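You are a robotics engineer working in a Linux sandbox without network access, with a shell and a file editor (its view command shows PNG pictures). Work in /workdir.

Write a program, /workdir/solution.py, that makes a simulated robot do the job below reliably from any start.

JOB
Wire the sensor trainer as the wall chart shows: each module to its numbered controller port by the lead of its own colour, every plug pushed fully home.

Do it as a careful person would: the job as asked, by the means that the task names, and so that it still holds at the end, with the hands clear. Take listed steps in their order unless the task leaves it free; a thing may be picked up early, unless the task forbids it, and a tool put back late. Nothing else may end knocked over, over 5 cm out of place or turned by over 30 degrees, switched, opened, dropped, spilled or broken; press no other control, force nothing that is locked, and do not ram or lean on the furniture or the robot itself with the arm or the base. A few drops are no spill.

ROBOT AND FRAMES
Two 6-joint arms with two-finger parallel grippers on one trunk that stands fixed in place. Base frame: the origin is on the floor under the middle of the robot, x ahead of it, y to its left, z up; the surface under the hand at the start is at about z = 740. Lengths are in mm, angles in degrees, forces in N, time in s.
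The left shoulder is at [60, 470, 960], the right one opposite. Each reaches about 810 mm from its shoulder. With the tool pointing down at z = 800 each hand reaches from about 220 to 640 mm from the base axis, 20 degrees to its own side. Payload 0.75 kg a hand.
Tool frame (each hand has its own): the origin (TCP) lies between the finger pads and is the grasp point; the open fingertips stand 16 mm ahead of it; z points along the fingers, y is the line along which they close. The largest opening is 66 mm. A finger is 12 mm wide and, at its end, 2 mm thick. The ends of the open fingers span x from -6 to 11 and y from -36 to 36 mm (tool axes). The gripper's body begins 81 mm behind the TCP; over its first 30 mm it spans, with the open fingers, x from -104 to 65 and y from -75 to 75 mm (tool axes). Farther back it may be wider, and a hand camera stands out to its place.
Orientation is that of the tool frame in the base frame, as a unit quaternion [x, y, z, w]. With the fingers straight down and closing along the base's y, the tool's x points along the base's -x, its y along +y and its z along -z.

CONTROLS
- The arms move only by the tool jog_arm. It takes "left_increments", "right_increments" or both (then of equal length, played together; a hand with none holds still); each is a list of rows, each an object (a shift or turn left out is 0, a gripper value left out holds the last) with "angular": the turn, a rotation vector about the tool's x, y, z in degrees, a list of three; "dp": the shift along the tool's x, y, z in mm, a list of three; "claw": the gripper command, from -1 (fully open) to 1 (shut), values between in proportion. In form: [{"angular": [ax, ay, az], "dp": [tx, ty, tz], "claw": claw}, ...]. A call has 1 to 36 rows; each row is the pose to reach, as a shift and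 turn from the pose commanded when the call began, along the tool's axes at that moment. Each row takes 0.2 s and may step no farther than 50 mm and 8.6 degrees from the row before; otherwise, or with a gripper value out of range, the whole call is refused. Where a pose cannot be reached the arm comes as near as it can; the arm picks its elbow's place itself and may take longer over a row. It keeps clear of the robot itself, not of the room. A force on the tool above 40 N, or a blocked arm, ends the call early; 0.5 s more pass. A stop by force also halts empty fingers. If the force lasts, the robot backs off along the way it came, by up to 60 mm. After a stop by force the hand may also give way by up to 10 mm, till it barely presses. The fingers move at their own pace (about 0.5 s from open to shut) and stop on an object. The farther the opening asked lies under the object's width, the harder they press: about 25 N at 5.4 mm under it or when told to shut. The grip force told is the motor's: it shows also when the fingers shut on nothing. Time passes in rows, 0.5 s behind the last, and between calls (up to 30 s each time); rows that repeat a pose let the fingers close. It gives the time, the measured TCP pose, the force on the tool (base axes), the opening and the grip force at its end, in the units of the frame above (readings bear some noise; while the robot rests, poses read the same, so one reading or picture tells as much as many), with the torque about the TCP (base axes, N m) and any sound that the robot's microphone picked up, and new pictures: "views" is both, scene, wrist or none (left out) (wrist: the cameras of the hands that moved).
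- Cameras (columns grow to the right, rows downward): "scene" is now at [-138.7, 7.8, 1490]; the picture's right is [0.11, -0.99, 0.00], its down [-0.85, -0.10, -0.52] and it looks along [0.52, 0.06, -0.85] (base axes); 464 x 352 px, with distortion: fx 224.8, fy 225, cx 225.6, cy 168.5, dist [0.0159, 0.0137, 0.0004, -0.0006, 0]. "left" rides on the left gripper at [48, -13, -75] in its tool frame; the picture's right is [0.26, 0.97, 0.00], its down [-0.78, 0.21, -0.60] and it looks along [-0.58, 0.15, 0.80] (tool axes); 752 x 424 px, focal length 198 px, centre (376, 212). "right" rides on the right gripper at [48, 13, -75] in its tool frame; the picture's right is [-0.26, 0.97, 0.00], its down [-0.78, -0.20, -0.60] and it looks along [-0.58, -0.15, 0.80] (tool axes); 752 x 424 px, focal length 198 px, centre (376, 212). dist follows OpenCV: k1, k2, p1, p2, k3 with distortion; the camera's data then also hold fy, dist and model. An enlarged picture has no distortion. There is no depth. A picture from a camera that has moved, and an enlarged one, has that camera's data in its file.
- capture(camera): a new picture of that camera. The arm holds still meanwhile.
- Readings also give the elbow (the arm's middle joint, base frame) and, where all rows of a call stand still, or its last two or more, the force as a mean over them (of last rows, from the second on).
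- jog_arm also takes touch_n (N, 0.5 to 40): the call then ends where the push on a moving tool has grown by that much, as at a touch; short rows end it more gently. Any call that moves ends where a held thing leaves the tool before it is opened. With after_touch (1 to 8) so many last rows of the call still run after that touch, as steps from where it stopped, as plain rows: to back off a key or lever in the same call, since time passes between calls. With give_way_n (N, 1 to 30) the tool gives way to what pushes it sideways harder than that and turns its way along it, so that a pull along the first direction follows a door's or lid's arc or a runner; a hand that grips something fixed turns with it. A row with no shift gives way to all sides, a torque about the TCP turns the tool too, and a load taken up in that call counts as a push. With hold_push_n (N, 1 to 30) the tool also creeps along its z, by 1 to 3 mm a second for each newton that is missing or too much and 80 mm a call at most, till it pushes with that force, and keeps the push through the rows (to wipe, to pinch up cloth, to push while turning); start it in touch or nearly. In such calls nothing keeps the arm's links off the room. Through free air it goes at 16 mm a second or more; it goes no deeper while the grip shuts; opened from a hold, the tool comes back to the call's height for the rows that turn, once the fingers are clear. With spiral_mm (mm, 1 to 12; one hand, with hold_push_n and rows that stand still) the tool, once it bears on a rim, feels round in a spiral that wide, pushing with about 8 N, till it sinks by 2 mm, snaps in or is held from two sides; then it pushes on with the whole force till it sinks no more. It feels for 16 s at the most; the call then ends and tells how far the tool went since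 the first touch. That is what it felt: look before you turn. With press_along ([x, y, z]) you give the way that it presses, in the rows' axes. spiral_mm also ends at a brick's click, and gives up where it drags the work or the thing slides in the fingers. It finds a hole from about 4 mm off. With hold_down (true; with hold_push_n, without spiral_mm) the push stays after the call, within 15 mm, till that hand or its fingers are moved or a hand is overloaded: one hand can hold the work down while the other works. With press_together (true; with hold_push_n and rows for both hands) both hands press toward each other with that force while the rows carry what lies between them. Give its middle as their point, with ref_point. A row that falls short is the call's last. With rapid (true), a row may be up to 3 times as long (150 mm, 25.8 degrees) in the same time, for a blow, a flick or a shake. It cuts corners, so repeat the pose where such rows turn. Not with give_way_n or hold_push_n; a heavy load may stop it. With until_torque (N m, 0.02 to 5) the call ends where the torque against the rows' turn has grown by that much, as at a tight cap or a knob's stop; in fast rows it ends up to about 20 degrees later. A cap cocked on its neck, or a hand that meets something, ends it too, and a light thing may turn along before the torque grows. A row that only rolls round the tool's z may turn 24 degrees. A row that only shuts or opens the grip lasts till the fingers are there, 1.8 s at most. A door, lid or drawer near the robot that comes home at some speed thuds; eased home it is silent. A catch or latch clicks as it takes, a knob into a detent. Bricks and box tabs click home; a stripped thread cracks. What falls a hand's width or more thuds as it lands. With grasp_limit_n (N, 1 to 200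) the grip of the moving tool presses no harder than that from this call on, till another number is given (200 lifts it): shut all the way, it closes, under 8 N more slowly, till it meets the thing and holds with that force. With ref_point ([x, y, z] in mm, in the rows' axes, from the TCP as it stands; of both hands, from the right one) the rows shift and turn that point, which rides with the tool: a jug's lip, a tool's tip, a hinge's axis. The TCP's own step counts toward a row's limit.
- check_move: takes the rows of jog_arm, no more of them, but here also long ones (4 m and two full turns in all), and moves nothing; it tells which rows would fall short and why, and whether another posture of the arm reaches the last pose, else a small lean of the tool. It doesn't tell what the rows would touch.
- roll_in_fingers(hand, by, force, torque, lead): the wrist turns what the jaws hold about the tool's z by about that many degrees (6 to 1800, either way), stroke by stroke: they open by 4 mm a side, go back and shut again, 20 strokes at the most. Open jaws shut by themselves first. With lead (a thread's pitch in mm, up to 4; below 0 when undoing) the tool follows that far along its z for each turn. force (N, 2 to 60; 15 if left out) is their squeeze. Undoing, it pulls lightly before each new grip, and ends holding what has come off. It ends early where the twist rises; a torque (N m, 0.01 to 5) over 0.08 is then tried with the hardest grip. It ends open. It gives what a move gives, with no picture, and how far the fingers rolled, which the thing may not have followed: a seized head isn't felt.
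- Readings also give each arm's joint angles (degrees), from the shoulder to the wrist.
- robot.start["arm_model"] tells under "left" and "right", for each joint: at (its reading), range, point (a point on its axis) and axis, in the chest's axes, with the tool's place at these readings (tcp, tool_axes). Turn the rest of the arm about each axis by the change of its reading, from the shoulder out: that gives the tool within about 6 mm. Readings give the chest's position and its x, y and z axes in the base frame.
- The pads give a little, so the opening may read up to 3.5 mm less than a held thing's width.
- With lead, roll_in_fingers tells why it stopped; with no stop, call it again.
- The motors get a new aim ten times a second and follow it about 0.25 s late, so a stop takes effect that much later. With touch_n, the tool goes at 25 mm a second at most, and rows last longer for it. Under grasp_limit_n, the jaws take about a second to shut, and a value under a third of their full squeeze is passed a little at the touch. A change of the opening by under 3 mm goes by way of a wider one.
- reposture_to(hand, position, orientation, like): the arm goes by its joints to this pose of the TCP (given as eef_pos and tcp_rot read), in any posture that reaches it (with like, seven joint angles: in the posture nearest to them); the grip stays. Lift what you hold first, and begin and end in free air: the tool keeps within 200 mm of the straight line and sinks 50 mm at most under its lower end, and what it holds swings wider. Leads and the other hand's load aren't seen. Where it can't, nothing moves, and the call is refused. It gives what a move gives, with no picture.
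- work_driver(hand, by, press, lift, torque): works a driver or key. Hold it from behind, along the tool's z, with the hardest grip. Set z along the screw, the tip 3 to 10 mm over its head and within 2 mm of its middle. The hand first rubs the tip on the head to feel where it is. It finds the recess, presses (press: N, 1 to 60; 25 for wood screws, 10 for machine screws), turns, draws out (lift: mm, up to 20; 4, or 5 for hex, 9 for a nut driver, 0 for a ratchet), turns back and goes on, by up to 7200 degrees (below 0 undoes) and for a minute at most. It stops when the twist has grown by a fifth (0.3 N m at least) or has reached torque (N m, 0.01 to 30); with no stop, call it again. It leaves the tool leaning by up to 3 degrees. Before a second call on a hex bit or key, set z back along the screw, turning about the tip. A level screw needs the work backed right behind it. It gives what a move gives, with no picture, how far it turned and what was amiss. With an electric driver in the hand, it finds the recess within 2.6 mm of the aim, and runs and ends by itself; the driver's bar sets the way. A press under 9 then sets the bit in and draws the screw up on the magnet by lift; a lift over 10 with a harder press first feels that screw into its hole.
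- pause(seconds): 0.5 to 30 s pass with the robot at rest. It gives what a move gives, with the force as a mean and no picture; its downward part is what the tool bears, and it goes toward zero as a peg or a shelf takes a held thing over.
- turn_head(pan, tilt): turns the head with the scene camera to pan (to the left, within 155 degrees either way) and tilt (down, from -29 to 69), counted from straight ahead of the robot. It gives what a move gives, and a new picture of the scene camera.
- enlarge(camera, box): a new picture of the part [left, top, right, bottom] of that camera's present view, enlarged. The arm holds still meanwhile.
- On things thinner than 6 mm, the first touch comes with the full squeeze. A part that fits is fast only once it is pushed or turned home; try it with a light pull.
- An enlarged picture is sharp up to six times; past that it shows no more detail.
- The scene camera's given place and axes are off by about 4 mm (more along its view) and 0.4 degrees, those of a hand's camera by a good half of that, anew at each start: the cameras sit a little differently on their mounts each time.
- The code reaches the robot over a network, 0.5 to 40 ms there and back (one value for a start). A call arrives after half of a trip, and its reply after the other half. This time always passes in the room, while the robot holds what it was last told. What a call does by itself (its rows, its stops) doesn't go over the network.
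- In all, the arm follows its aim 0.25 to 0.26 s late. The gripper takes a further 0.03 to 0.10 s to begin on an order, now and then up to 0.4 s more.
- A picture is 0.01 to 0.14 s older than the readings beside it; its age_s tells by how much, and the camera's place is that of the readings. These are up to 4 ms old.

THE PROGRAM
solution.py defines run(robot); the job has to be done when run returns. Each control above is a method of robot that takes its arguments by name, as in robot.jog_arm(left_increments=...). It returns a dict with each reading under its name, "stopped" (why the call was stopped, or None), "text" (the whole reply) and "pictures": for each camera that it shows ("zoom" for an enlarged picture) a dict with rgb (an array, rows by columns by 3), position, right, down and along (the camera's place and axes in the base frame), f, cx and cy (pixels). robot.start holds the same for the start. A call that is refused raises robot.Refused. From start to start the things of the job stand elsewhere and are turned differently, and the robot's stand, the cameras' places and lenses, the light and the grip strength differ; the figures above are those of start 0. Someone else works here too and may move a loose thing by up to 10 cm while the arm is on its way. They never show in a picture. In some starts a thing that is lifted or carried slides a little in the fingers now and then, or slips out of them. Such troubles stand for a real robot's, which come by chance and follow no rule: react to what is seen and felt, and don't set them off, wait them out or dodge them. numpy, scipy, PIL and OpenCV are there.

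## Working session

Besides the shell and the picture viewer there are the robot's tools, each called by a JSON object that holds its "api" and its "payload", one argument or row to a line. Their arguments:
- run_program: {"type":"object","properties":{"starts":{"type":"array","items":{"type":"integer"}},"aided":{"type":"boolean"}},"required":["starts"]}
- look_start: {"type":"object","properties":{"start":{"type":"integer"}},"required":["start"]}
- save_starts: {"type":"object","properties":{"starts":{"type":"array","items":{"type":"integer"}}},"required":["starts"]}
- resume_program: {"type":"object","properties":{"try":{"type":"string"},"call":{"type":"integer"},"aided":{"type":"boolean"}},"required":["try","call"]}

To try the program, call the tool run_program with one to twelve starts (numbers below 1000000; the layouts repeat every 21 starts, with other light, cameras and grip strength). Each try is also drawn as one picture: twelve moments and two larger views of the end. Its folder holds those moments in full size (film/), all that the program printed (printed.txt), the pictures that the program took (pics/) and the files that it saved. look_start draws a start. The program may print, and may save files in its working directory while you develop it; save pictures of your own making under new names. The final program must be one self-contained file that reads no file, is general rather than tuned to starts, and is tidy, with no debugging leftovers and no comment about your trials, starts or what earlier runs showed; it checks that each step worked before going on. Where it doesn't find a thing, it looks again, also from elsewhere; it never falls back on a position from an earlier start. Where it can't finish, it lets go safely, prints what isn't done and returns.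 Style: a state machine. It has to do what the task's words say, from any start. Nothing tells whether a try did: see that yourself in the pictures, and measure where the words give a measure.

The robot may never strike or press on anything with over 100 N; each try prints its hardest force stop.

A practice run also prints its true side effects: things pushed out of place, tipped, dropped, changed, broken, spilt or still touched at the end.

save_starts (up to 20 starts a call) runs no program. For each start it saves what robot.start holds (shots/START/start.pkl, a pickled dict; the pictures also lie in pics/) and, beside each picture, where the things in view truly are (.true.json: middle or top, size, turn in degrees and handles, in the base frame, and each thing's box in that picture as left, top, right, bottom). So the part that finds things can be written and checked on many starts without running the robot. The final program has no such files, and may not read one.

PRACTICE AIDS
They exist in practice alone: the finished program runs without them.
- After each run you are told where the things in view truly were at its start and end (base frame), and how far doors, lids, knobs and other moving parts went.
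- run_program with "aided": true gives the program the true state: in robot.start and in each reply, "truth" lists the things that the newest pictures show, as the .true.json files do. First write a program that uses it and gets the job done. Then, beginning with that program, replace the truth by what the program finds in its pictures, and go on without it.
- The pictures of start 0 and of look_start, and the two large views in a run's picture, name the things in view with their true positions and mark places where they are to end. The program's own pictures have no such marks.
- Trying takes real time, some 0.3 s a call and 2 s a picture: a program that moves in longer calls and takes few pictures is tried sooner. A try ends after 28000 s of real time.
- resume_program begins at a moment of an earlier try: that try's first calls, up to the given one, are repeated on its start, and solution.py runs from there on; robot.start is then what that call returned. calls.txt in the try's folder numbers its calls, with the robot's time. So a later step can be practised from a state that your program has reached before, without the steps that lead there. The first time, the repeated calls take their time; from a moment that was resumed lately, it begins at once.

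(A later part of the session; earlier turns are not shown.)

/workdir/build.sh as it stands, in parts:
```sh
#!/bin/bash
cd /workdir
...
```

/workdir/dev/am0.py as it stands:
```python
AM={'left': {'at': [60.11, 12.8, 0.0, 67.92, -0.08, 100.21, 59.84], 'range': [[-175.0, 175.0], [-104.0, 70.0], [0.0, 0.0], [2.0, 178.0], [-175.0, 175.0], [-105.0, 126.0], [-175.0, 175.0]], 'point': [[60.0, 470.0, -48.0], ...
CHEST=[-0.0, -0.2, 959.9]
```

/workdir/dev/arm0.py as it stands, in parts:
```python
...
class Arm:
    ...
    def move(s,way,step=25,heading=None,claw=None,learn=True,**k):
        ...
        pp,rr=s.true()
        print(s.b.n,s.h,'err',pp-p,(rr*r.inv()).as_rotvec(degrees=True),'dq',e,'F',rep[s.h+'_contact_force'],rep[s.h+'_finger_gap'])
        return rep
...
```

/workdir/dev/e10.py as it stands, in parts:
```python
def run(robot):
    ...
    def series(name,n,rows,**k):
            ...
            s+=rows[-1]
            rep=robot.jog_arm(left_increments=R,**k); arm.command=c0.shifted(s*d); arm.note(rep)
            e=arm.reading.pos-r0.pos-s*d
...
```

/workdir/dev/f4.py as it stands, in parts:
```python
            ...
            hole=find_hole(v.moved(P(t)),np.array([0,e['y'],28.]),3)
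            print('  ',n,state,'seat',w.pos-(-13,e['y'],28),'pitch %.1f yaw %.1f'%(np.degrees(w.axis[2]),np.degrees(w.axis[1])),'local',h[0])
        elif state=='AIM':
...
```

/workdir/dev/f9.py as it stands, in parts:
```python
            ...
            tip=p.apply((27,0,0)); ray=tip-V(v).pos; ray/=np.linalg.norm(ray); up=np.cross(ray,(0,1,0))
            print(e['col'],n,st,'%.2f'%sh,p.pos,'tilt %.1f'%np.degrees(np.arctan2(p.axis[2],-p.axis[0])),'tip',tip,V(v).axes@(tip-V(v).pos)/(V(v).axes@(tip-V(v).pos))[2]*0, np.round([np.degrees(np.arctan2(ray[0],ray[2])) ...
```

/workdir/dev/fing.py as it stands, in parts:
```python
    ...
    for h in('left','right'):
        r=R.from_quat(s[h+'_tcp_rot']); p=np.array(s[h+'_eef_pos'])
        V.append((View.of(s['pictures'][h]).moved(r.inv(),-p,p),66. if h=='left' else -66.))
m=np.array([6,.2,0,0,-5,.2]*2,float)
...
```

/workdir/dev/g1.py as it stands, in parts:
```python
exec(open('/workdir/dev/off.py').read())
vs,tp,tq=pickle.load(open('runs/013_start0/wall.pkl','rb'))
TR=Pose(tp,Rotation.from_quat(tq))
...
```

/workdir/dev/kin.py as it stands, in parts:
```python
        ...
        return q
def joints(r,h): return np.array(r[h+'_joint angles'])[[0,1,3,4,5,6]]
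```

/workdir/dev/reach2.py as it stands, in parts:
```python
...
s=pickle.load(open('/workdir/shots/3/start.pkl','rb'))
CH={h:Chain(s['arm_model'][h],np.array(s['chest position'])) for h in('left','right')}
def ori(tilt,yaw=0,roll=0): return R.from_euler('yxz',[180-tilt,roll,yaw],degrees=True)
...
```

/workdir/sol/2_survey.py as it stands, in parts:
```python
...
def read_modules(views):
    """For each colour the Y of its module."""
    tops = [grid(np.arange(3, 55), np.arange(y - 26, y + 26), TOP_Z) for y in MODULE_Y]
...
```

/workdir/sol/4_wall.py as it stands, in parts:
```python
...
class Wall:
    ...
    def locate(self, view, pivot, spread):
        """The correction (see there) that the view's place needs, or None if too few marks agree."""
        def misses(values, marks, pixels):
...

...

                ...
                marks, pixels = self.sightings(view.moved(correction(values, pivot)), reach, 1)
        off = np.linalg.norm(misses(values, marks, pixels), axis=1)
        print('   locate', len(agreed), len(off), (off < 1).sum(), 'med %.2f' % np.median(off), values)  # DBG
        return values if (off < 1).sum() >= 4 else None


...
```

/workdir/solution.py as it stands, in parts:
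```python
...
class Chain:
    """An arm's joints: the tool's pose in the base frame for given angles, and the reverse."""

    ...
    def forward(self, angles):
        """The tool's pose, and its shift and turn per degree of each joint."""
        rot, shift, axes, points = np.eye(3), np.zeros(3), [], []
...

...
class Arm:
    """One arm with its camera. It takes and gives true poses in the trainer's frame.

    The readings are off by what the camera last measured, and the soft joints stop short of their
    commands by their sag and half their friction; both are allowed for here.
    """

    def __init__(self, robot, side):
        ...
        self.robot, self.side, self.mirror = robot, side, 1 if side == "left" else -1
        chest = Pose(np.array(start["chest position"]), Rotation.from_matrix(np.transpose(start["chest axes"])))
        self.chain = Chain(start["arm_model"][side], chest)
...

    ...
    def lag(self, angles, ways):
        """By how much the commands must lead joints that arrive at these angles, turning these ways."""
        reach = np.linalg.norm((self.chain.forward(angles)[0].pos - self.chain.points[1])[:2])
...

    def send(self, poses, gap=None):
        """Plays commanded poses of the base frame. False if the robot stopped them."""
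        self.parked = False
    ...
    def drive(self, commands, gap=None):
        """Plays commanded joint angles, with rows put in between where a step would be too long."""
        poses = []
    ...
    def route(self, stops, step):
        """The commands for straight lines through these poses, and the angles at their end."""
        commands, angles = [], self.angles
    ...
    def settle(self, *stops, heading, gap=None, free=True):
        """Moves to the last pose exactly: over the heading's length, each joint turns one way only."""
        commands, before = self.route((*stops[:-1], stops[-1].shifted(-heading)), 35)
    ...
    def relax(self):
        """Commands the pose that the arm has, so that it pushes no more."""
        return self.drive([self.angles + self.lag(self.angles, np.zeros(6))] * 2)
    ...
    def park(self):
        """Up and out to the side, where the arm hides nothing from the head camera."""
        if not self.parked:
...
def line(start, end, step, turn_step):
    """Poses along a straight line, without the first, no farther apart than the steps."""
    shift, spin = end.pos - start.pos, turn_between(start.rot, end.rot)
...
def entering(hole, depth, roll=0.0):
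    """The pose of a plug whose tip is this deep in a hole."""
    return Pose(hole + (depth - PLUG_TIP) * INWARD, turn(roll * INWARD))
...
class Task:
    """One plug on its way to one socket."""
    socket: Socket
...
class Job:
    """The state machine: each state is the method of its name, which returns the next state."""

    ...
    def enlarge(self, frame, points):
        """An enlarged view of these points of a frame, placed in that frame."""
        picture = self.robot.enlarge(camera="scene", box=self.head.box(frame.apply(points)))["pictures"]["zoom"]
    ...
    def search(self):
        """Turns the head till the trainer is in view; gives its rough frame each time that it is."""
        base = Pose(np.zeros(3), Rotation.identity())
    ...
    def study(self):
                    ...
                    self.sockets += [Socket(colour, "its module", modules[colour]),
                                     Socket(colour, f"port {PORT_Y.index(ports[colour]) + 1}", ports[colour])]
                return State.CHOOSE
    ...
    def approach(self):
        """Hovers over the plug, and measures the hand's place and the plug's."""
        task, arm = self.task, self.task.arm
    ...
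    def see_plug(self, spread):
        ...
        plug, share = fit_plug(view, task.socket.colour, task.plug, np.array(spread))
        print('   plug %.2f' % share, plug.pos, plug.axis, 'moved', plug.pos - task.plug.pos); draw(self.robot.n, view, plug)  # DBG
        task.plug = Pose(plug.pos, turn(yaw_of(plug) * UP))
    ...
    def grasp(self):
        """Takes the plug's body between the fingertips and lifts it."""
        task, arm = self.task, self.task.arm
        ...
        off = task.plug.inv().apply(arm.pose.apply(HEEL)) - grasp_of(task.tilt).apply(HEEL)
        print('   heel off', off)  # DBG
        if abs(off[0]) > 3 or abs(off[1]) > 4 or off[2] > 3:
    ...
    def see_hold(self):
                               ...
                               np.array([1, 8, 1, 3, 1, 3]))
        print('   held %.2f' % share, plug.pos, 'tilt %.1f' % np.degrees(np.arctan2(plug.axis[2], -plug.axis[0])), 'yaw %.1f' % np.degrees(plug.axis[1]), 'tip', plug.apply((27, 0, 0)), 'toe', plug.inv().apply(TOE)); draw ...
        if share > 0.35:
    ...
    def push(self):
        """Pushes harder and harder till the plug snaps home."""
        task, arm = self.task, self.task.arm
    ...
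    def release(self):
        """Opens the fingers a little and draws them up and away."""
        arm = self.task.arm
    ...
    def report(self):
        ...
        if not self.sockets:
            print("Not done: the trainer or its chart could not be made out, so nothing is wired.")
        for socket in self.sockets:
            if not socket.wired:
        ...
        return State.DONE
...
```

View /workdir/tmp/m.png

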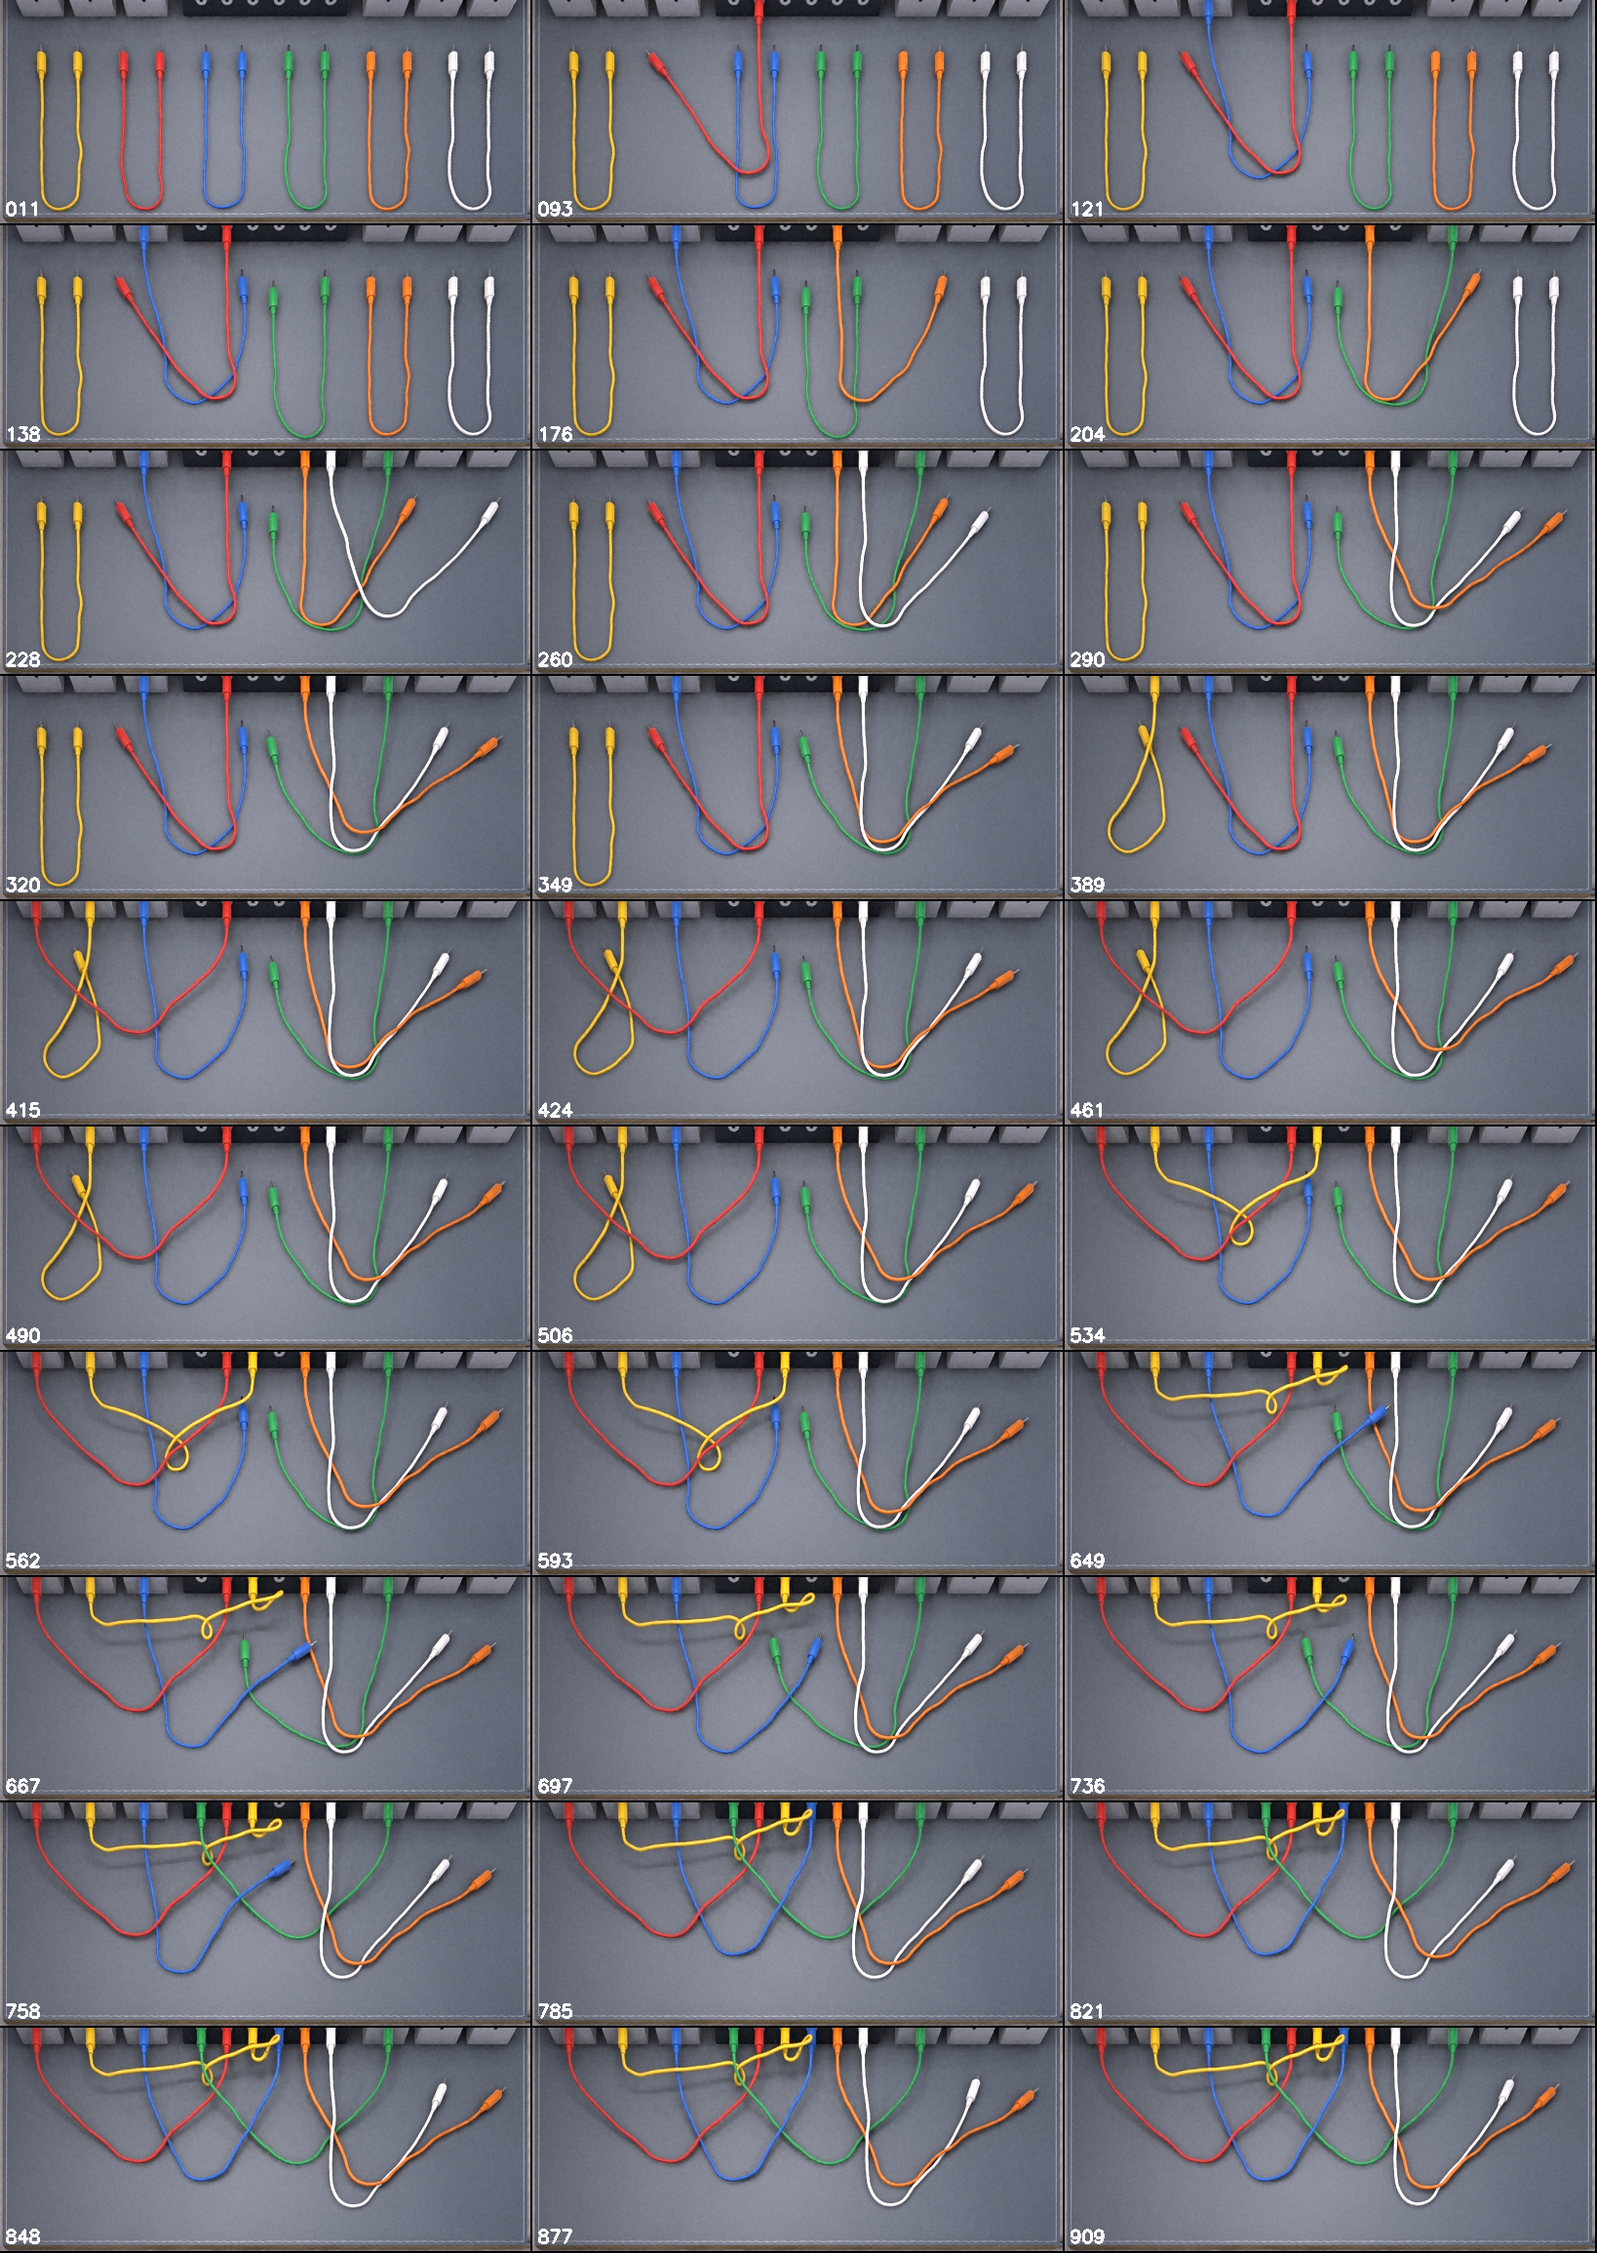

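```bash
cd /workdir; cp -r sol sol_013; python3 - <<'E'
import re
p='sol/4_wall.py'; s=open(p).read()
s=s.replace('''        """The correction (see there) that the view's place needs, or None if too few marks agree."""''','''        """The correction that the view's place needs, with the marks that agree on it and their pixels; or None."""''')
s=s.replace('''        off = np.linalg.norm(misses(values, marks, pixels), axis=1)
        print('   locate', len(agreed), len(off), (off < 1).sum(), 'med %.2f' % np.median(off), values)  # DBG
        return values if (off < 1).sum() >= 4 else None
''','''        close = np.linalg.norm(misses(values, marks, pixels), axis=1) < 1
        print('   locate', len(agreed), len(close), close.sum(), values)  # DBG
        return (values, marks[close], pixels[close]) if close.sum() >= 4 else None
''')
open(p,'w').write(s)
E
cat > sol/5_arm.py <<'E'
# ---------------------------------------------------------------- the arms

JOINTS = [0, 1, 3, 4, 5, 6]
SHOULDER, ELBOW, WRIST = 1, 2, 4
STIFFNESS = np.array([1.1, 3.0, 4.2, 0.6, 1.5, 0.25])  # N m per degree
WIDEST = 66.0

# How far the readings may be off for good: in the joints, in the arm's place, in the tool's turn and place;
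# and how far besides, in turn and place, at any one moment.
ERROR_SPREAD = np.repeat((1.5, 3.0, 8.0, 0.4, 2.0), 3)
SLOP = np.repeat((0.1, 0.3), 3)


def tool_rotation(tilt):
    """Fingers down, their tips swung ahead by the tilt."""
    return turn((180 - tilt) * LEFTWARD)


def line(start, end, step, turn_step):
    """Poses along a straight line, without the first, no farther apart than the steps."""
    shift, spin = end.pos - start.pos, turn_between(start.rot, end.rot)
    count = int(max(1, np.ceil(np.linalg.norm(shift) / step), np.ceil(np.linalg.norm(spin) / turn_step)))
    return [Pose(start.pos + share * shift, turn(share * spin) * start.rot) for share in np.arange(1, count + 1) / count]


class Chain:
    """An arm's joints: the tool's pose in the base frame for given angles, and the reverse."""

    def __init__(self, model, chest):
        self.rest = np.array(model["at"])[JOINTS]
        self.limits = np.array(model["range"])[JOINTS]
        self.points = chest.apply(np.array(model["point"])[JOINTS])
        axes = chest.rot.apply(np.array(model["axis"])[JOINTS])
        self.axes = axes / np.linalg.norm(axes, axis=1)[:, None]
        self.tool = chest * Pose(np.array(model["tcp"]), Rotation.from_matrix(np.transpose(model["tool_axes"])))

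    def forward(self, angles):
        """The tool's pose, and its shift and turn per degree of each joint."""
        rot, shift, axes, points = np.eye(3), np.zeros(3), [], []
        for axis, point, angle in zip(self.axes, self.points, np.radians(angles - self.rest)):
            axes.append(rot @ axis)
            points.append(rot @ point + shift)
            joint = cv2.Rodrigues(axis * angle)[0]
            shift, rot = shift + rot @ (point - joint @ point), rot @ joint
        tool = Pose(shift, Rotation.from_matrix(rot)) * self.tool
        return tool, np.c_[np.radians(np.cross(axes, tool.pos - points)), axes].T

    def solve(self, pose, angles):
        for _ in range(30):
            tool, rates = self.forward(angles)
            error = np.r_[pose.pos - tool.pos, turn_between(tool.rot, pose.rot)]
            if np.abs(error).max() < 1e-3:
                break
            step = np.linalg.solve(rates.T @ rates + 1e-4 * np.eye(6), rates.T @ error)
            angles = angles + step * min(1, 15 / np.abs(step).max())
        return angles


class Arm:
    """One arm with its camera. It takes and gives true poses in the trainer's frame.

    The errors of its readings are learnt from its pictures of the socket wall. Its soft joints stop
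    short of their commands by their sag and half their friction, which the commands allow for.
    """

    def __init__(self, robot, side):
        start = robot.start
        self.robot, self.side, self.mirror = robot, side, 1 if side == "left" else -1
        chest = Pose(np.array(start["chest position"]), Rotation.from_matrix(np.transpose(start["chest axes"])))
        self.chain = Chain(start["arm_model"][side], chest)
        self.note(start)
        self.camera = View.of(start["pictures"][side]).moved(self.reading.inv())
        self.mount = np.zeros(3)
        self.frame = correction(np.zeros(6))
        self.errors, self.weights = np.zeros(15), np.diag(1 / ERROR_SPREAD)
        self.sightings = 0
        self.sag, self.ways = np.zeros(6), np.zeros(6)
        self.command, self.parked, self.heard = self.reading, False, ""

    # ---- poses and joint angles

    def note(self, reply):
        self.reading = Pose(np.array(reply[self.side + "_eef_pos"]), Rotation.from_quat(reply[self.side + "_tcp_rot"]))
        self.angles = self.chain.solve(self.reading, np.array(reply[self.side + "_joint angles"])[JOINTS])
        self.gap = reply[self.side + "_finger_gap"]
        self.force = np.array(reply[self.side + '_contact_force'])  # DBG

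    def pose_at(self, angles, errors):
        return self.frame.inv() * self.chain.forward(angles + errors[:6])[0].shifted(errors[6:9]) * correction(errors[9:])

    @property
    def pose(self):
        return self.pose_at(self.angles, self.errors)

    def angles_for(self, pose, near):
        tool = (self.frame * pose * correction(self.errors[9:]).inv()).shifted(-self.errors[6:9])
        return self.chain.solve(tool, near + self.errors[:6]) - self.errors[:6]

    def strain(self, pose):
        """How awkward a pose is, with the arm stretched or the wrist nearly straight; infinite if out of reach."""
        angles = self.angles_for(pose, self.chain.rest)
        room = np.minimum(angles - self.chain.limits[:, 0], self.chain.limits[:, 1] - angles)
        if room.min() < 3 or np.linalg.norm(self.pose_at(angles, self.errors).pos - pose.pos) > 0.1:
            return np.inf
        excess = ((14 - room[SHOULDER]) / 3, (45 - angles[ELBOW]) / 8, (20 - angles[WRIST]) / 4)
        return (np.maximum(excess, 0) ** 2).sum()

    def lag(self, angles, ways):
        """By how much the commands must lead joints that arrive at these angles, turning these ways."""
        reach = np.linalg.norm((self.chain.forward(angles)[0].pos - self.chain.points[SHOULDER])[:2])
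        friction = np.array([0.25, 0.0031 * reach, 0.9, 0.25, 0.3, 0.15])
        return np.array([0, 0.55 - 0.0034 * reach, -0.4, 0, 0, 0]) + self.sag + ways * friction / 2

    # ---- moving; each of these gives False if the robot stopped it

    def send(self, poses, gap=None):
        """Plays commanded poses of the base frame."""
        self.parked = False
        for first in range(0, len(poses), 36):
            rows = []
            for pose in poses[first:first + 36]:
                step = self.command.inv() * pose
                rows.append({"dp": step.pos.tolist(), "angular": step.rot.as_rotvec(degrees=True).tolist()})
                if gap is not None:
                    rows[-1]["claw"] = 1 - 2 * gap / WIDEST
            reply = self.robot.jog_arm(**{self.side + "_increments": rows})
            self.note(reply)
            self.heard += str(reply.get("heard") or "")
            self.command = self.reading if reply["stopped"] else pose
            if reply.get('heard') or reply['stopped'] or 'short' in reply['text']: print('   heard', reply.get('heard'), 'stopped', reply['stopped'], reply['text'][:300] if reply['stopped'] or 'short' in reply['text'] else '')  # DBG
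            if reply["stopped"]:
                return False
        return True

    def drive(self, commands, gap=None, step=48):
        """Plays commanded joint angles, with rows put in between where a step would be too long."""
        poses = []
        for angles in commands:
            pose = self.chain.forward(np.clip(angles, *(self.chain.limits + (0.5, -0.5)).T))[0]
            poses += line(poses[-1] if poses else self.command, pose, step, 8)
        return self.send(poses, gap)

    def route(self, stops, step):
        """The commands for straight lines through these poses, and the angles at their end."""
        commands, angles = [], self.angles
        for start, end in zip((self.pose, *stops), stops):
            for pose in line(start, end, step, 6):
                before, angles = angles, self.angles_for(pose, angles)
                self.ways = np.where(np.abs(angles - before) > 0.08, np.sign(angles - before), self.ways)
                commands.append(angles + self.lag(angles, self.ways))
        return commands, angles

    def move(self, *stops, step=35, gap=None):
        ok = self.drive(self.route(stops, step)[0], gap)
        self.report('move', stops[-1])  # DBG
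        return ok

    def settle(self, *stops, heading, gap=None, free=True):
        """Moves to the last pose exactly: over the heading's length, each joint turns one way only."""
        commands, before = self.route((*stops[:-1], stops[-1].shifted(-heading)), 35)
        goal = self.angles_for(stops[-1], before)
        self.ways = np.sign(goal - before)
        commands.append(before + self.lag(before, -self.ways))
        count = max(3, int(np.linalg.norm(heading) / 7))
        commands += list(np.linspace(before, goal, count + 1)[[*range(1, count + 1), count]] + self.lag(goal, self.ways))
        arrived = self.drive(commands, gap)
        if arrived and free:
            self.sag = np.clip(self.sag + 0.3 * (goal - self.angles), -0.6, 0.6)
        self.report('settle', stops[-1], goal - self.angles)  # DBG
        return arrived

    def press(self, pose, force=ORIGIN, point=ORIGIN):
        """Goes a short way on, and commands as far beyond the pose as makes a point of the tool push so there."""
        angles = self.angles_for(pose, self.angles)
        tool, rates = self.chain.forward(angles)
        force = self.frame.rot.apply(force)
        torques = rates.T @ np.r_[np.degrees(force), np.cross(tool.rot.apply(point), force)] / 1000
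        ok = self.drive([angles + self.lag(angles, self.ways) + torques / STIFFNESS] * 2, step=5)
        if force.any(): self.report('press', pose)  # DBG
        return ok

    def relax(self):
        """Commands the pose that the arm has, so that it pushes no more."""
        return self.drive([self.angles + self.lag(self.angles, np.zeros(6))] * 2)

    def grip(self, gap):
        return self.send([self.command] * 3, gap)

    def park(self):
        """Up and out to the side, where the arm hides nothing from the head camera."""
        if not self.parked:
            home = Pose(np.array([300.0, 470 * self.mirror, 1060]), tool_rotation(0))
            try:
                self.note(self.robot.reposture_to(hand=self.side, position=home.pos.tolist(),
                                                  orientation=home.rot.as_quat().tolist()))
                self.command = home
            except self.robot.Refused:
                self.move(self.frame.inv() * home)
            self.parked = True

    # ---- looking

    def look(self, points=None):
        """The hand camera's picture, placed in the tool's frame; with points, the part around them enlarged."""
        mount = Pose(self.mount, Rotation.identity())
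        if points is None:
            picture = self.robot.capture(camera=self.side)["pictures"][self.side]
        else:
            box = self.camera.moved(self.pose * mount).box(points)
            picture = self.robot.enlarge(camera=self.side, box=box)["pictures"]["zoom"]
        view = View.of(picture)
        rot = Rotation.from_matrix(view.axes.T @ self.camera.axes)
        self.reading = Pose(view.pos - rot.apply(self.camera.pos), rot)
        self.angles = self.chain.solve(self.reading, self.angles)
        return view.moved(mount * self.reading.inv())

    def forget(self):
        """Doubts the errors learnt so far as much as at first."""
        self.weights, self.sightings = np.diag(1 / ERROR_SPREAD), 0

    def learn(self, wall):
        """Improves the errors by a picture of the socket wall, if enough of it is in view."""
        view = self.look()
        doubt = (3.5, 2.0, 1.2, 0.6)[min(self.sightings, 3)] * np.array([1, 1, 1, 2.8, 2.8, 2.8])
        located = wall.locate(view.moved(self.pose), self.pose.pos, doubt)
        if located is None:
            return
        _, marks, pixels = located

        def misfit(trial):
            slop, errors = trial[:6], trial[6:]
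            misses = view.moved(self.pose_at(self.angles, errors) * correction(slop)).on_wall(pixels) - marks
            return np.r_[misses[:, 1:].ravel() / 0.2, slop / SLOP, self.weights @ (errors - self.errors)]

        fit = least_squares(misfit, np.r_[np.zeros(6), self.errors], max_nfev=8)
        before = self.pose  # DBG
        self.errors, self.weights = fit.x[6:], np.linalg.qr(fit.jac, mode="r")[6:, 6:]
        self.sightings += 1
        print('   learn', self.side, 'cost %.0f' % fit.cost, 'slop', fit.x[:6], 'jump', self.pose.pos - before.pos, self.errors)  # DBG

    def report(self, what, goal, *more):  # DBG
        print('  ', self.robot.n, what, self.side, self.pose.pos, 'err', self.pose.pos - goal.pos, turn_between(goal.rot, self.pose.rot), 'F', self.force, 'gap', self.gap, *more)  # DBG


E
cat > sol/6_machine.py <<'E'
# ---------------------------------------------------------------- the job

# Of the tool: the fingers' corner that comes nearest to the mat, and its bulk.
HEEL = np.array([8.8, 0, 16])
BULK = np.r_[grid((-104, 65), (-75, 75), -81).reshape(-1, 3), grid((-5, 9), (-13, 13), 16).reshape(-1, 3)]

# Of a plug: its tip, what an enlargement shows around it, and the room that it and the fingers need on the mat.
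TIP = PLUG_TIP * INWARD
AROUND_PLUG = grid((-34, 44), (-13, 13), (-8, 8))
FOOTPRINT = grid(np.arange(-30, 31, 3), np.arange(-18, 19, 3), 0)

OPEN_GAP = 18.0
BEST_TILT, TILTS, ROLLS = 22, (4, 11, 18, 22, 27), (0, -10, -20, -30)
MOST_STRAIN = 25
STANDOFF, CARRY_Z = 13.0, 60.0
AIM_HEIGHTS = (0, 0, 0.8, -0.8, 0)
PUSHES = (8, 13, 18)
TRIES = 8


@dataclass
class Socket:
    colour: str
    name: str
    y: float
    wired: bool = False
    tries: int = 0

    @property
    def hole(self):
        return np.array([0, self.y, SOCKET_Z])


@dataclass
class Task:
    """One plug on its way to one socket."""
    socket: Socket
    plug: Pose
    arm: Arm
    tilt: float
    held: Pose = None
    roll: float = 0.0
    hole: np.ndarray = None
    misses: int = 0

    @property
    def tip(self):
        return (self.arm.pose * self.held).apply(TIP)

    def tool_at(self, depth):
        """The tool's pose that has the held plug's tip this deep in the hole."""
        return entering(self.hole, depth, self.roll) * self.held.inv()


def entering(hole, depth, roll=0.0):
    """The pose of a plug whose tip is this deep in a hole."""
    return Pose(hole + depth * INWARD - TIP, turn(roll * INWARD))


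def in_socket(plug):
    return plug.apply(TIP)[0] > 2 and plug.pos[2] > SOCKET_Z - 5


def grasp_of(tilt):
    """The tool's pose in the frame of a plug that it takes."""
    rot = tool_rotation(tilt)
    return Pose(np.array([-6.5, 0, -PLUG_RADIUS - 1]) - rot.apply(HEEL), rot)


def effort(arm, tool):
    """The arm's strain at a pose of its tool; infinite where the hand would meet the room's wall or the modules."""
    x, _, z = tool.apply(BULK).T
    return arm.strain(tool) if x.max() < WALL_X - 11 and ((x < -1.5) | (z > TOP_Z + 30)).all() else np.inf


def seating(arm, socket, grasp):
    """The least effort with which an arm that has this grasp on a plug can seat it, and the roll for that."""
    return min((effort(arm, entering(socket.hole, PIN_LENGTH, roll) * grasp) + (roll / 12) ** 2, roll)
               for roll in arm.mirror * np.array(ROLLS))


def hindrance(socket, plug, plugs):
    """How much this plug's lead would be in the way of the waiting plugs, once it hangs from this socket."""
    lead = socket.y + 0.1 * (plug.pos[1] - socket.y)
    total = 0.5 * socket.tries
    for colour, other in plugs:
        if other is not plug:
            crossed = (other.pos[1] - socket.y) * (other.pos[1] - plug.pos[1]) < 0
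            total += np.exp(-((other.pos[1] - lead) / 22) ** 2) + crossed * (5 if colour == socket.colour else 0.15)
    return total


class State(Enum):
    (STUDY, CALIBRATE, SURVEY, CHOOSE, APPROACH, GRASP, CARRY, AIM, ENTER, PUSH, BACK_OFF, LAY_DOWN, RELEASE,
     REPORT, DONE) = range(15)


class Job:
    """The state machine: each state is the method of its name, which returns the next state."""

    def __init__(self, robot):
        self.robot = robot
        self.arms = [Arm(robot, side) for side in ("left", "right")]
        self.head = self.trainer = self.wall = self.views = self.task = None
        self.sockets, self.plugs, self.unseated = [], [], []

    def run(self):
        state = State.STUDY
        while state is not State.DONE:
            print(self.robot.n, state.name, self.robot.clock, *((self.task.socket.colour, self.task.socket.name) if self.task else ()))  # DBG
            try:
                state = getattr(self, state.name.lower())()
            except self.robot.Refused as refusal:
                print(f"The robot refused a step: {refusal}")
                after = {State.LAY_DOWN: State.RELEASE, State.RELEASE: State.REPORT, State.REPORT: State.DONE}
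                state = after.get(state, State.LAY_DOWN if self.task else State.REPORT)

    # ---- looking with the head

    def enlarge(self, frame, points):
        """An enlarged view of these points of a frame, placed in that frame."""
        picture = self.robot.enlarge(camera="scene", box=self.head.box(frame.apply(points)))["pictures"]["zoom"]
        return View.of(picture).moved(frame.inv())

    def search(self):
        """Turns the head till the trainer is in view; gives its rough frame each time that it is."""
        for pan, tilt in ((5, 45), (-15, 48), (25, 48), (5, 38)):
            self.head = View.of(self.robot.turn_head(pan=pan, tilt=tilt)["pictures"]["scene"])
            frame = find_trainer(self.enlarge(correction(np.zeros(6)), grid((380, 700), (-560, 700), MAT_HEIGHT)))
            if frame is not None:
                yield frame

    def place_trainer(self, frame):
        """Takes the trainer's frame as the head camera sees it; the arms get it level on the table."""
        self.trainer = frame
        for arm in self.arms:
            arm.frame = Pose(np.r_[frame.pos[:2], MAT_HEIGHT], turn(yaw_of(frame) * UP))

    def view_mat(self, frame):
        """Looks at both halves of the mat and follows the trainer's shift. False if it isn't near this frame."""
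        views, shifts = [], []
        for side in (1, -1):
            view = self.enlarge(frame, grid((-270, 30), (-25 * side, 385 * side), 0))
            middle = 180 * side * LEFTWARD
            located = self.wall.locate(view, middle, np.array([0.2, 0.2, 2, 6, 6, 0.5]))
            if located is None:
                return False
            views.append(view.moved(correction(located[0], middle)))
            shifts.append(located[0][3:5])
        yaw = np.degrees((shifts[1][0] - shifts[0][0]) / 360)
        self.place_trainer(frame * correction(np.r_[0, 0, yaw, np.mean(shifts, 0), 0]).inv())
        self.views = views
        return True

    # ---- looking with a hand

    def see_plug(self, spread):
        """Measures the plug that is to be taken. False if it isn't where it was."""
        task, arm = self.task, self.task.arm
        view = arm.look(task.plug.apply(AROUND_PLUG)).moved(arm.pose)
        plug, share = fit_plug(view, task.socket.colour, task.plug, np.array(spread))
        print('   plug %.2f' % share, plug.pos, plug.axis, 'moved', plug.pos - task.plug.pos); draw(self.robot.n, view, plug)  # DBG
        task.plug = plug
        return share > 0.4

    def see_hold(self):
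        """Measures how the plug lies in the fingers and gives that view; None if it isn't there."""
        task, arm = self.task, self.task.arm
        if not 8.5 < arm.gap < 13:
            return None
        view = arm.look((arm.pose * task.held).apply(AROUND_PLUG))
        held, share = fit_plug(view, task.socket.colour, task.held, np.array([8, 1, 3, 1, 3]))
        print('   held %.2f' % share, held.pos, 'tilt %.1f' % np.degrees(np.arctan2(held.axis[2], -held.axis[0])), 'yaw %.1f' % np.degrees(held.axis[1]), 'tip', held.apply(TIP)); draw(self.robot.n, view.moved(arm.pose), arm.pose * held)  # DBG
        if share < 0.35:
            return None
        task.held = held
        return view.moved(arm.pose)

    # ---- states

    def study(self):
        """Measures the hand cameras' mounts, finds the trainer, and reads the chart and the modules."""
        for arm in self.arms:
            arm.park()
            arm.mount = max((fit_mount(view, arm.mirror) for view in (arm.camera, arm.look())), key=lambda fit: fit[1])[0]
            print('mount', arm.mount)  # DBG
        for frame in self.search():
            views = [self.enlarge(frame, grid((-20, 70), (y - 135, y + 135), 40)) for y in (245, 0, -245)]
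            motion = fit_to_holes(views)
            if motion is None:
                continue
            self.place_trainer(frame * motion.inv())
            views = [view.moved(motion) for view in views]
            ports = read_chart(self.enlarge(self.trainer, grid(WALL_X, (-300, 300), (60, 390))), views)
            modules = read_modules(views)
            if ports and modules:
                self.wall = Wall(views)
                pickle.dump(([(v.rgb, v.pos, v.axes, v.focal, v.centre) for v in views], self.trainer.pos, self.trainer.rot.as_quat()), open('wall.pkl', 'wb'))  # DBG
                for colour in COLOURS:
                    self.sockets += [Socket(colour, "its module", modules[colour]),
                                     Socket(colour, f"port {PORT_Y.index(ports[colour]) + 1}", ports[colour])]
                return State.CALIBRATE
        return State.REPORT

    def calibrate(self):
        """Each hand looks at the socket wall from a few places, to learn the errors of its readings."""
        for arm in self.arms:
            arm.forget()
            for height in (115, 140):
                poses = [Pose(np.array([-65, y * arm.mirror, height]), tool_rotation(BEST_TILT)) for y in range(300, -200, -20)]
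                poses = [pose for pose in poses if effort(arm, pose) < 4]
                for pose in (poses[len(poses) // 2], poses[-1], poses[0]) if poses else ():
                    if arm.sightings < 3 and arm.move(pose, step=45, gap=WIDEST):
                        arm.learn(self.wall)
            arm.park()
        return State.SURVEY if any(arm.sightings for arm in self.arms) else State.REPORT

    def survey(self):
        """With the arms out of sight, finds the loose plugs and checks the seated ones."""
        self.task = None
        for arm in self.arms:
            arm.park()
        if not self.view_mat(self.trainer):
            return State.CALIBRATE if any(self.view_mat(frame) for frame in self.search()) else State.REPORT
        SCORES.clear()  # DBG
        self.plugs = find_plugs(self.views[0], (-290, -18), (0, 380)) + find_plugs(self.views[1], (-290, -18), (-380, 0))
        print('  plugs', [(c, *np.round(p.pos[:2]).astype(int).tolist(), int(yaw_of(p)), s) for (c, p), s in zip(self.plugs, SCORES)], self.trainer.pos)  # DBG
        self.unseated = []
        for socket in self.sockets:
            view = self.views[socket.y < 0]
            if socket.tries:
                plug, share = fit_plug(view, socket.colour, entering(socket.hole, 10), np.array([2, 2, 5, 0.3, 0.3]))
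                print('  seat', socket.y, socket.wired, '%.1f %.2f' % (plug.apply(TIP)[0], share), end=';')  # DBG
                if share > 0.45 and in_socket(plug) and (plug.apply(TIP)[0] < PIN_LENGTH - 2.5 or not socket.wired):
                    socket.wired = False
                    self.unseated.append((socket, plug))
                elif share < 0.3 and find_hole(view, socket.hole, 1.5) is not None and self.spare(socket.colour):
                    socket.wired = False
        print()  # DBG
        return State.CHOOSE

    def spare(self, colour):
        """Whether more plugs of this colour lie loose than there are sockets waiting for them."""
        return (sum(name == colour for name, _ in self.plugs)
                > sum(socket.colour == colour and not socket.wired for socket in self.sockets))

    def choose(self):
        """Picks the plug to go next, its socket, the arm and the grasp."""
        pairs = []
        for colour in COLOURS:
            sockets = [s for s in self.sockets if s.colour == colour and not s.wired and s not in dict_keys(self.unseated)]
            plugs = [pose for name, pose in self.plugs if name == colour][:len(sockets)]
            apart = np.reshape([(s.y - plug.pos[1]) ** 2 for s in sockets for plug in plugs], (len(sockets), len(plugs)))
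            pairs += [(sockets[s], plugs[p]) for s, p in zip(*linear_sum_assignment(apart))]
        for socket, plug in self.unseated + sorted(pairs, key=lambda pair: hindrance(*pair, self.plugs)):
            ways = []
            for arm, tilt in itertools.product(self.arms, TILTS):
                taking = effort(arm, plug * grasp_of(tilt)) + ((tilt - BEST_TILT) / 5) ** 2
                if arm.sightings and taking < 2 * MOST_STRAIN:
                    ways.append((taking + min(seating(arm, socket, grasp_of(tilt))[0], MOST_STRAIN), arm, tilt))
            if ways and socket.tries < TRIES:
                socket.tries += 1
                self.task = Task(socket, plug, *min(ways, key=lambda way: way[0])[1:])
                print('  task', socket, plug.pos, self.task.arm.side, self.task.tilt, 'effort %.1f' % min(w[0] for w in ways))  # DBG
                return State.APPROACH
        return State.REPORT

    def approach(self):
        """Hovers over the plug, and measures the hand's place and the plug's."""
        task, arm = self.task, self.task.arm
        above = (task.plug * grasp_of(task.tilt)).shifted(task.plug.rot.apply((-14, 0, 46)))
        if not arm.move(above.shifted(60 * UP), above, gap=OPEN_GAP):
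            return State.RELEASE
        arm.learn(self.wall)
        return State.GRASP if self.see_plug((3, 5, 4, 4, 2)) else State.RELEASE

    def grasp(self):
        """Takes the plug's body between the fingertips and lifts it."""
        task, arm = self.task, self.task.arm
        grasp, offset = grasp_of(task.tilt), np.zeros(3)
        for heading in ((8, 0, -27), (4, 0, -14), (4, 0, -14)):
            goal = (task.plug * grasp).shifted(offset)
            if not (arm.settle(goal, heading=task.plug.rot.apply(heading), free=False) and self.see_plug((2, 3, 3, 3, 2))):
                return State.RELEASE
            off = (task.plug.inv() * arm.pose).apply(HEEL) - grasp.apply(HEEL)
            print('   heel off', off)  # DBG
            if (np.abs(off) < (2.5, 2.2, 3.5)).all():
                break
            offset += 0.6 * (goal.pos - arm.pose.pos).clip(-3, 3)
        else:
            return State.RELEASE
        arm.grip(0)
        task.held = arm.pose.inv() * task.plug
        task.held.pos[1] = 0
        task.hole = task.socket.hole
        if in_socket(task.plug):
            return State.PUSH if self.see_hold() else State.RELEASE
        return State.CARRY if arm.move(arm.pose.shifted(28 * UP), step=15) and self.see_hold() else State.LAY_DOWN

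    def carry(self):
        """Brings the plug over the other leads to the front of its socket, if this arm can seat it."""
        task, arm = self.task, self.task.arm
        strain, task.roll = seating(arm, task.socket, task.held.inv())
        print('   seating %.1f' % strain, task.roll)  # DBG
        if strain >= MOST_STRAIN:
            return State.LAY_DOWN
        front = task.tool_at(-STANDOFF - 1)
        lifted = arm.pose.shifted((CARRY_Z - task.tip[2]) * UP)
        if not arm.settle(lifted, front.shifted((-14, 0, CARRY_Z - SOCKET_Z)), front, heading=10 * INWARD):
            return State.LAY_DOWN
        arm.learn(self.wall)
        return State.AIM

    def aim(self):
        """Measures the pin against the hole in one picture."""
        task, arm = self.task, self.task.arm
        for depth, reach in ((-STANDOFF, 3), (-STANDOFF, 4), (-STANDOFF - 7, 6), (-STANDOFF + 3, 6)):
            if reach > 3 or np.abs(arm.pose.pos - task.tool_at(depth).pos).max() > 3.5:
                arm.settle(task.tool_at(depth), heading=10 * INWARD)
            view = self.see_hold()
            if view is None or effort(arm, task.tool_at(PIN_LENGTH)) > 2 * MOST_STRAIN:
                return State.LAY_DOWN
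            hole = find_hole(view, task.socket.hole, reach)
            print('   hole', None if hole is None else hole - task.socket.hole, 'tip', task.tip - task.socket.hole)  # DBG
            if hole is not None:
                task.hole = hole + AIM_HEIGHTS[task.misses] * UP
                return State.ENTER
        return State.LAY_DOWN

    def enter(self):
        """Leads the tip into the hole along the camera's line of sight, where its distance doesn't matter."""
        task, arm = self.task, self.task.arm
        arm.heard, mouth, tip = "", task.tool_at(0.4), task.held.apply(TIP)
        ray = mouth.rot.apply(tip - arm.camera.pos - arm.mount)
        ray /= np.linalg.norm(ray)

        def error(along):
            return mouth.apply(tip) + along * ray - task.tip

        for _ in range(3):
            arm.settle(mouth.shifted(-9 * ray), heading=8 * ray)
            bias = 0.7 * error(-9)
            for along in (-7, -4.5, -2):
                arm.press(mouth.shifted(along * ray + bias))
                bias += 0.6 * error(along)
                print('   creep', along, -error(along), 'across %.2f' % np.linalg.norm(np.cross(error(along), ray)))  # DBG
            if np.linalg.norm(np.cross(error(-2), ray)) < 1.1:
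                break
        arm.press(mouth.shifted(1.6 * ray + bias))
        print('   mouth', -error(1.6), 'across %.2f' % np.linalg.norm(np.cross(error(1.6), ray)), arm.force)  # DBG
        arm.press(task.tool_at(2).shifted(bias), 7 * INWARD, tip)
        print('   entered', task.tip - task.hole)  # DBG
        return State.PUSH if task.tip[0] > 3 and arm.gap > 8.5 else State.BACK_OFF

    def push(self):
        """Pushes harder and harder till the plug snaps home."""
        task, arm = self.task, self.task.arm
        seated = arm.pose.shifted((PIN_LENGTH - task.tip[0]) * INWARD)
        for force in PUSHES:
            pressed = arm.press(seated, force * INWARD, task.held.apply(TIP))
            print('   push', force, 'tip', task.tip - task.hole)  # DBG
            if "snap" in arm.heard or not pressed:
                break
        arm.relax()
        task.socket.wired = "snap" in arm.heard
        if not task.socket.wired and self.see_hold():
            task.socket.wired = pressed and task.tip[0] > PIN_LENGTH - 1.5
        return State.RELEASE if task.socket.wired else State.BACK_OFF

    def back_off(self):
        """Draws the plug away from a socket that it missed."""
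        task, arm = self.task, self.task.arm
        task.misses += 1
        arm.move(arm.pose.shifted(-(task.tip[0] + STANDOFF + 1) * INWARD), step=6)
        return State.AIM if task.misses < len(AIM_HEIGHTS) else State.LAY_DOWN

    def lay_down(self):
        """Lays the plug, pointing at the wall, on a free spot from which one of the arms can seat it."""
        task, arm = self.task, self.task.arm
        if not 2 < arm.gap < 14 or task.held is None:
            return State.RELEASE
        spot = self.free_spot() * task.held.inv()
        height = CARRY_Z + 12
        arm.settle(arm.pose.shifted((height - arm.pose.pos[2]) * UP), spot.shifted((height - spot.pos[2]) * UP),
                   spot.shifted(UP), heading=-25 * UP, free=False)
        return State.RELEASE

    def free_spot(self):
        """Of the places on the mat, the one that is best for laying the held plug down and taking it again."""
        task, grasp = self.task, grasp_of(BEST_TILT)
        seatings = [min(seating(arm, task.socket, grasp)[0], MOST_STRAIN) for arm in self.arms]
        taken = [sum(share for colour, share in colour_maps(view.rgb).items() if colour != task.socket.colour)
                 for view in self.views]

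        def cost(plug):
            side = int(plug.pos[1] < 0)
            crowding = pick(taken[side], self.views[side].project(plug.apply(FOOTPRINT))).mean()
            onward = min(effort(arm, plug * grasp) + strain for arm, strain in zip(self.arms, seatings))
            return (150 * crowding + effort(task.arm, plug * task.held.inv()) + onward
                    + np.linalg.norm(plug.pos - task.socket.hole) / 40)

        spots = [lying(x, y, 0) for x in (-75, -100, -125) for y in range(-340, 341, 10) if abs(y - task.socket.y) < 250]
        print('   spot', min(spots, key=cost).pos, '%.1f' % min(map(cost, spots)))  # DBG
        return min(spots, key=cost)

    def release(self):
        """Opens the fingers a little and draws them up and away."""
        arm = self.task.arm
        if arm.gap < OPEN_GAP - 2:
            arm.grip(OPEN_GAP)
        clear = arm.pose.shifted(arm.pose.rot.apply((0, 0, -35)))
        arm.move(clear, clear.shifted((-40, 0, 70)), step=25)
        return State.SURVEY

    def report(self):
        """Tells what isn't done, and leaves the hands clear."""
        if not self.sockets:
            print("Not done: the trainer or its chart could not be made out, so nothing is wired.")
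        for socket in self.sockets:
            if not socket.wired:
                print(f"Not done: the {socket.colour} lead is not home in {socket.name}.")
        for arm in self.arms:
            arm.park()
        return State.DONE


def dict_keys(pairs):
    return [pair[0] for pair in pairs]


def run(robot):
    robot = Tap(robot)  # DBG
    Job(robot).run()
E
./build.sh; ls shots/0 shots/0/pics; python3 -c "
import json;print(json.dumps(json.load(open('/workdir/shots/0/pics/000_scene.true.json')))[:1500])"; cat dev/reach3.py | head -30
```

```text
1198 solution.py
shots/0:
pics
start.pkl

shots/0/pics:
000_left.json
000_left.png
000_left.true.json
000_right.json
000_right.png
000_right.true.json
000_scene.json
000_scene.png
000_scene.true.json
{"time_s": 0.0, "things": [{"name": "red patch lead", "centre": [352.0, 161.0, 754.0], "corners": [[451.0, 137.0, 758.0], [450.0, 189.0, 758.0], [273.0, 176.0, 754.0], [269.0, 140.0, 754.0]], "top_z": 758.0, "box": [194, 137, 213, 177]}, {"name": "red plug", "centre": [473.0, 189.0, 758.0], "size": [12.0, 12.0, 50.0], "yaw": -89.0, "tilt": 90, "foot_top_z": [752.0, 764.0], "box": [199, 128, 203, 137]}, {"name": "red plug", "centre": [474.0, 137.0, 758.0], "size": [12.0, 12.0, 50.0], "yaw": -89.0, "tilt": 90, "foot_top_z": [752.0, 764.0], "box": [212, 129, 215, 138]}, {"name": "yellow patch lead", "centre": [350.0, 279.0, 754.0], "corners": [[449.0, 255.0, 758.0], [448.0, 307.0, 758.0], [268.0, 296.0, 754.0], [270.0, 260.0, 754.0]], "top_z": 758.0, "box": [163, 135, 185, 174]}, {"name": "yellow plug", "centre": [471.0, 307.0, 758.0], "size": [12.0, 12.0, 50.0], "yaw": -89.0, "tilt": 90, "foot_top_z": [752.0, 764.0]}, {"name": "yellow plug", "centre": [472.0, 255.0, 758.0], "size": [12.0, 12.0, 50.0], "yaw": -89.0, "tilt":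 90, "foot_top_z": [752.0, 764.0]}, {"name": "blue patch lead", "centre": [355.0, 43.0, 754.0], "corners": [[453.0, 19.0, 758.0], [452.0, 71.0, 758.0], [276.0, 63.0, 754.0], [278.0, 22.0, 754.0]], "top_z": 758.0, "box": [223, 140, 241, 179]}, {"name": "blue plug", "centre": [475.0, 71.0, 758.0], "size": [12.0, 12.0, 50.0], "yaw": -89.0, "tilt": 90, "foot_top_z": [752.0, 764.0], "box": [227, 130, 231, 140]}, {"name": "blue plug", "centre": [476.0, 19.0, 758.0],
exec(open('/workdir/dev/off.py').read())
class Rb: pass
rb=Rb(); rb.start=pickle.load(open('/workdir/shots/0/start.pkl','rb'))
A={s:Arm(rb,s) for s in('left','right')}
for a in A.values():
    a.chain.limits=np.array([[-999,999]]*6)
print(A['left'].chain.rest)
def q(side,pose):
    c=A[side].chain; an=c.solve(pose,c.rest); e=np.linalg.norm(c.forward(an)[0].pos-pose.pos)
    return an if e<.1 else None
if __name__=='__main__':
  for X in (546,):
    for yb in (300,200,100,50,20,0,-20,-40,-60,-80,-100):
      for tilt,roll in ((22,0),(27,0),(22,-15),(27,-30),(35,0)):
        fr=Pose(np.array([X,0,752.]),Rotation.identity())
        g=grasp_of(tilt)
        a=q('left',fr*lying(-70.6,yb,0)*g); b=q('left',fr*entering(np.array([0,yb,28.]),14,roll)*g)
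        print(X,yb,tilt,roll,None if a is None else a.round(),None if b is None else b.round())
```

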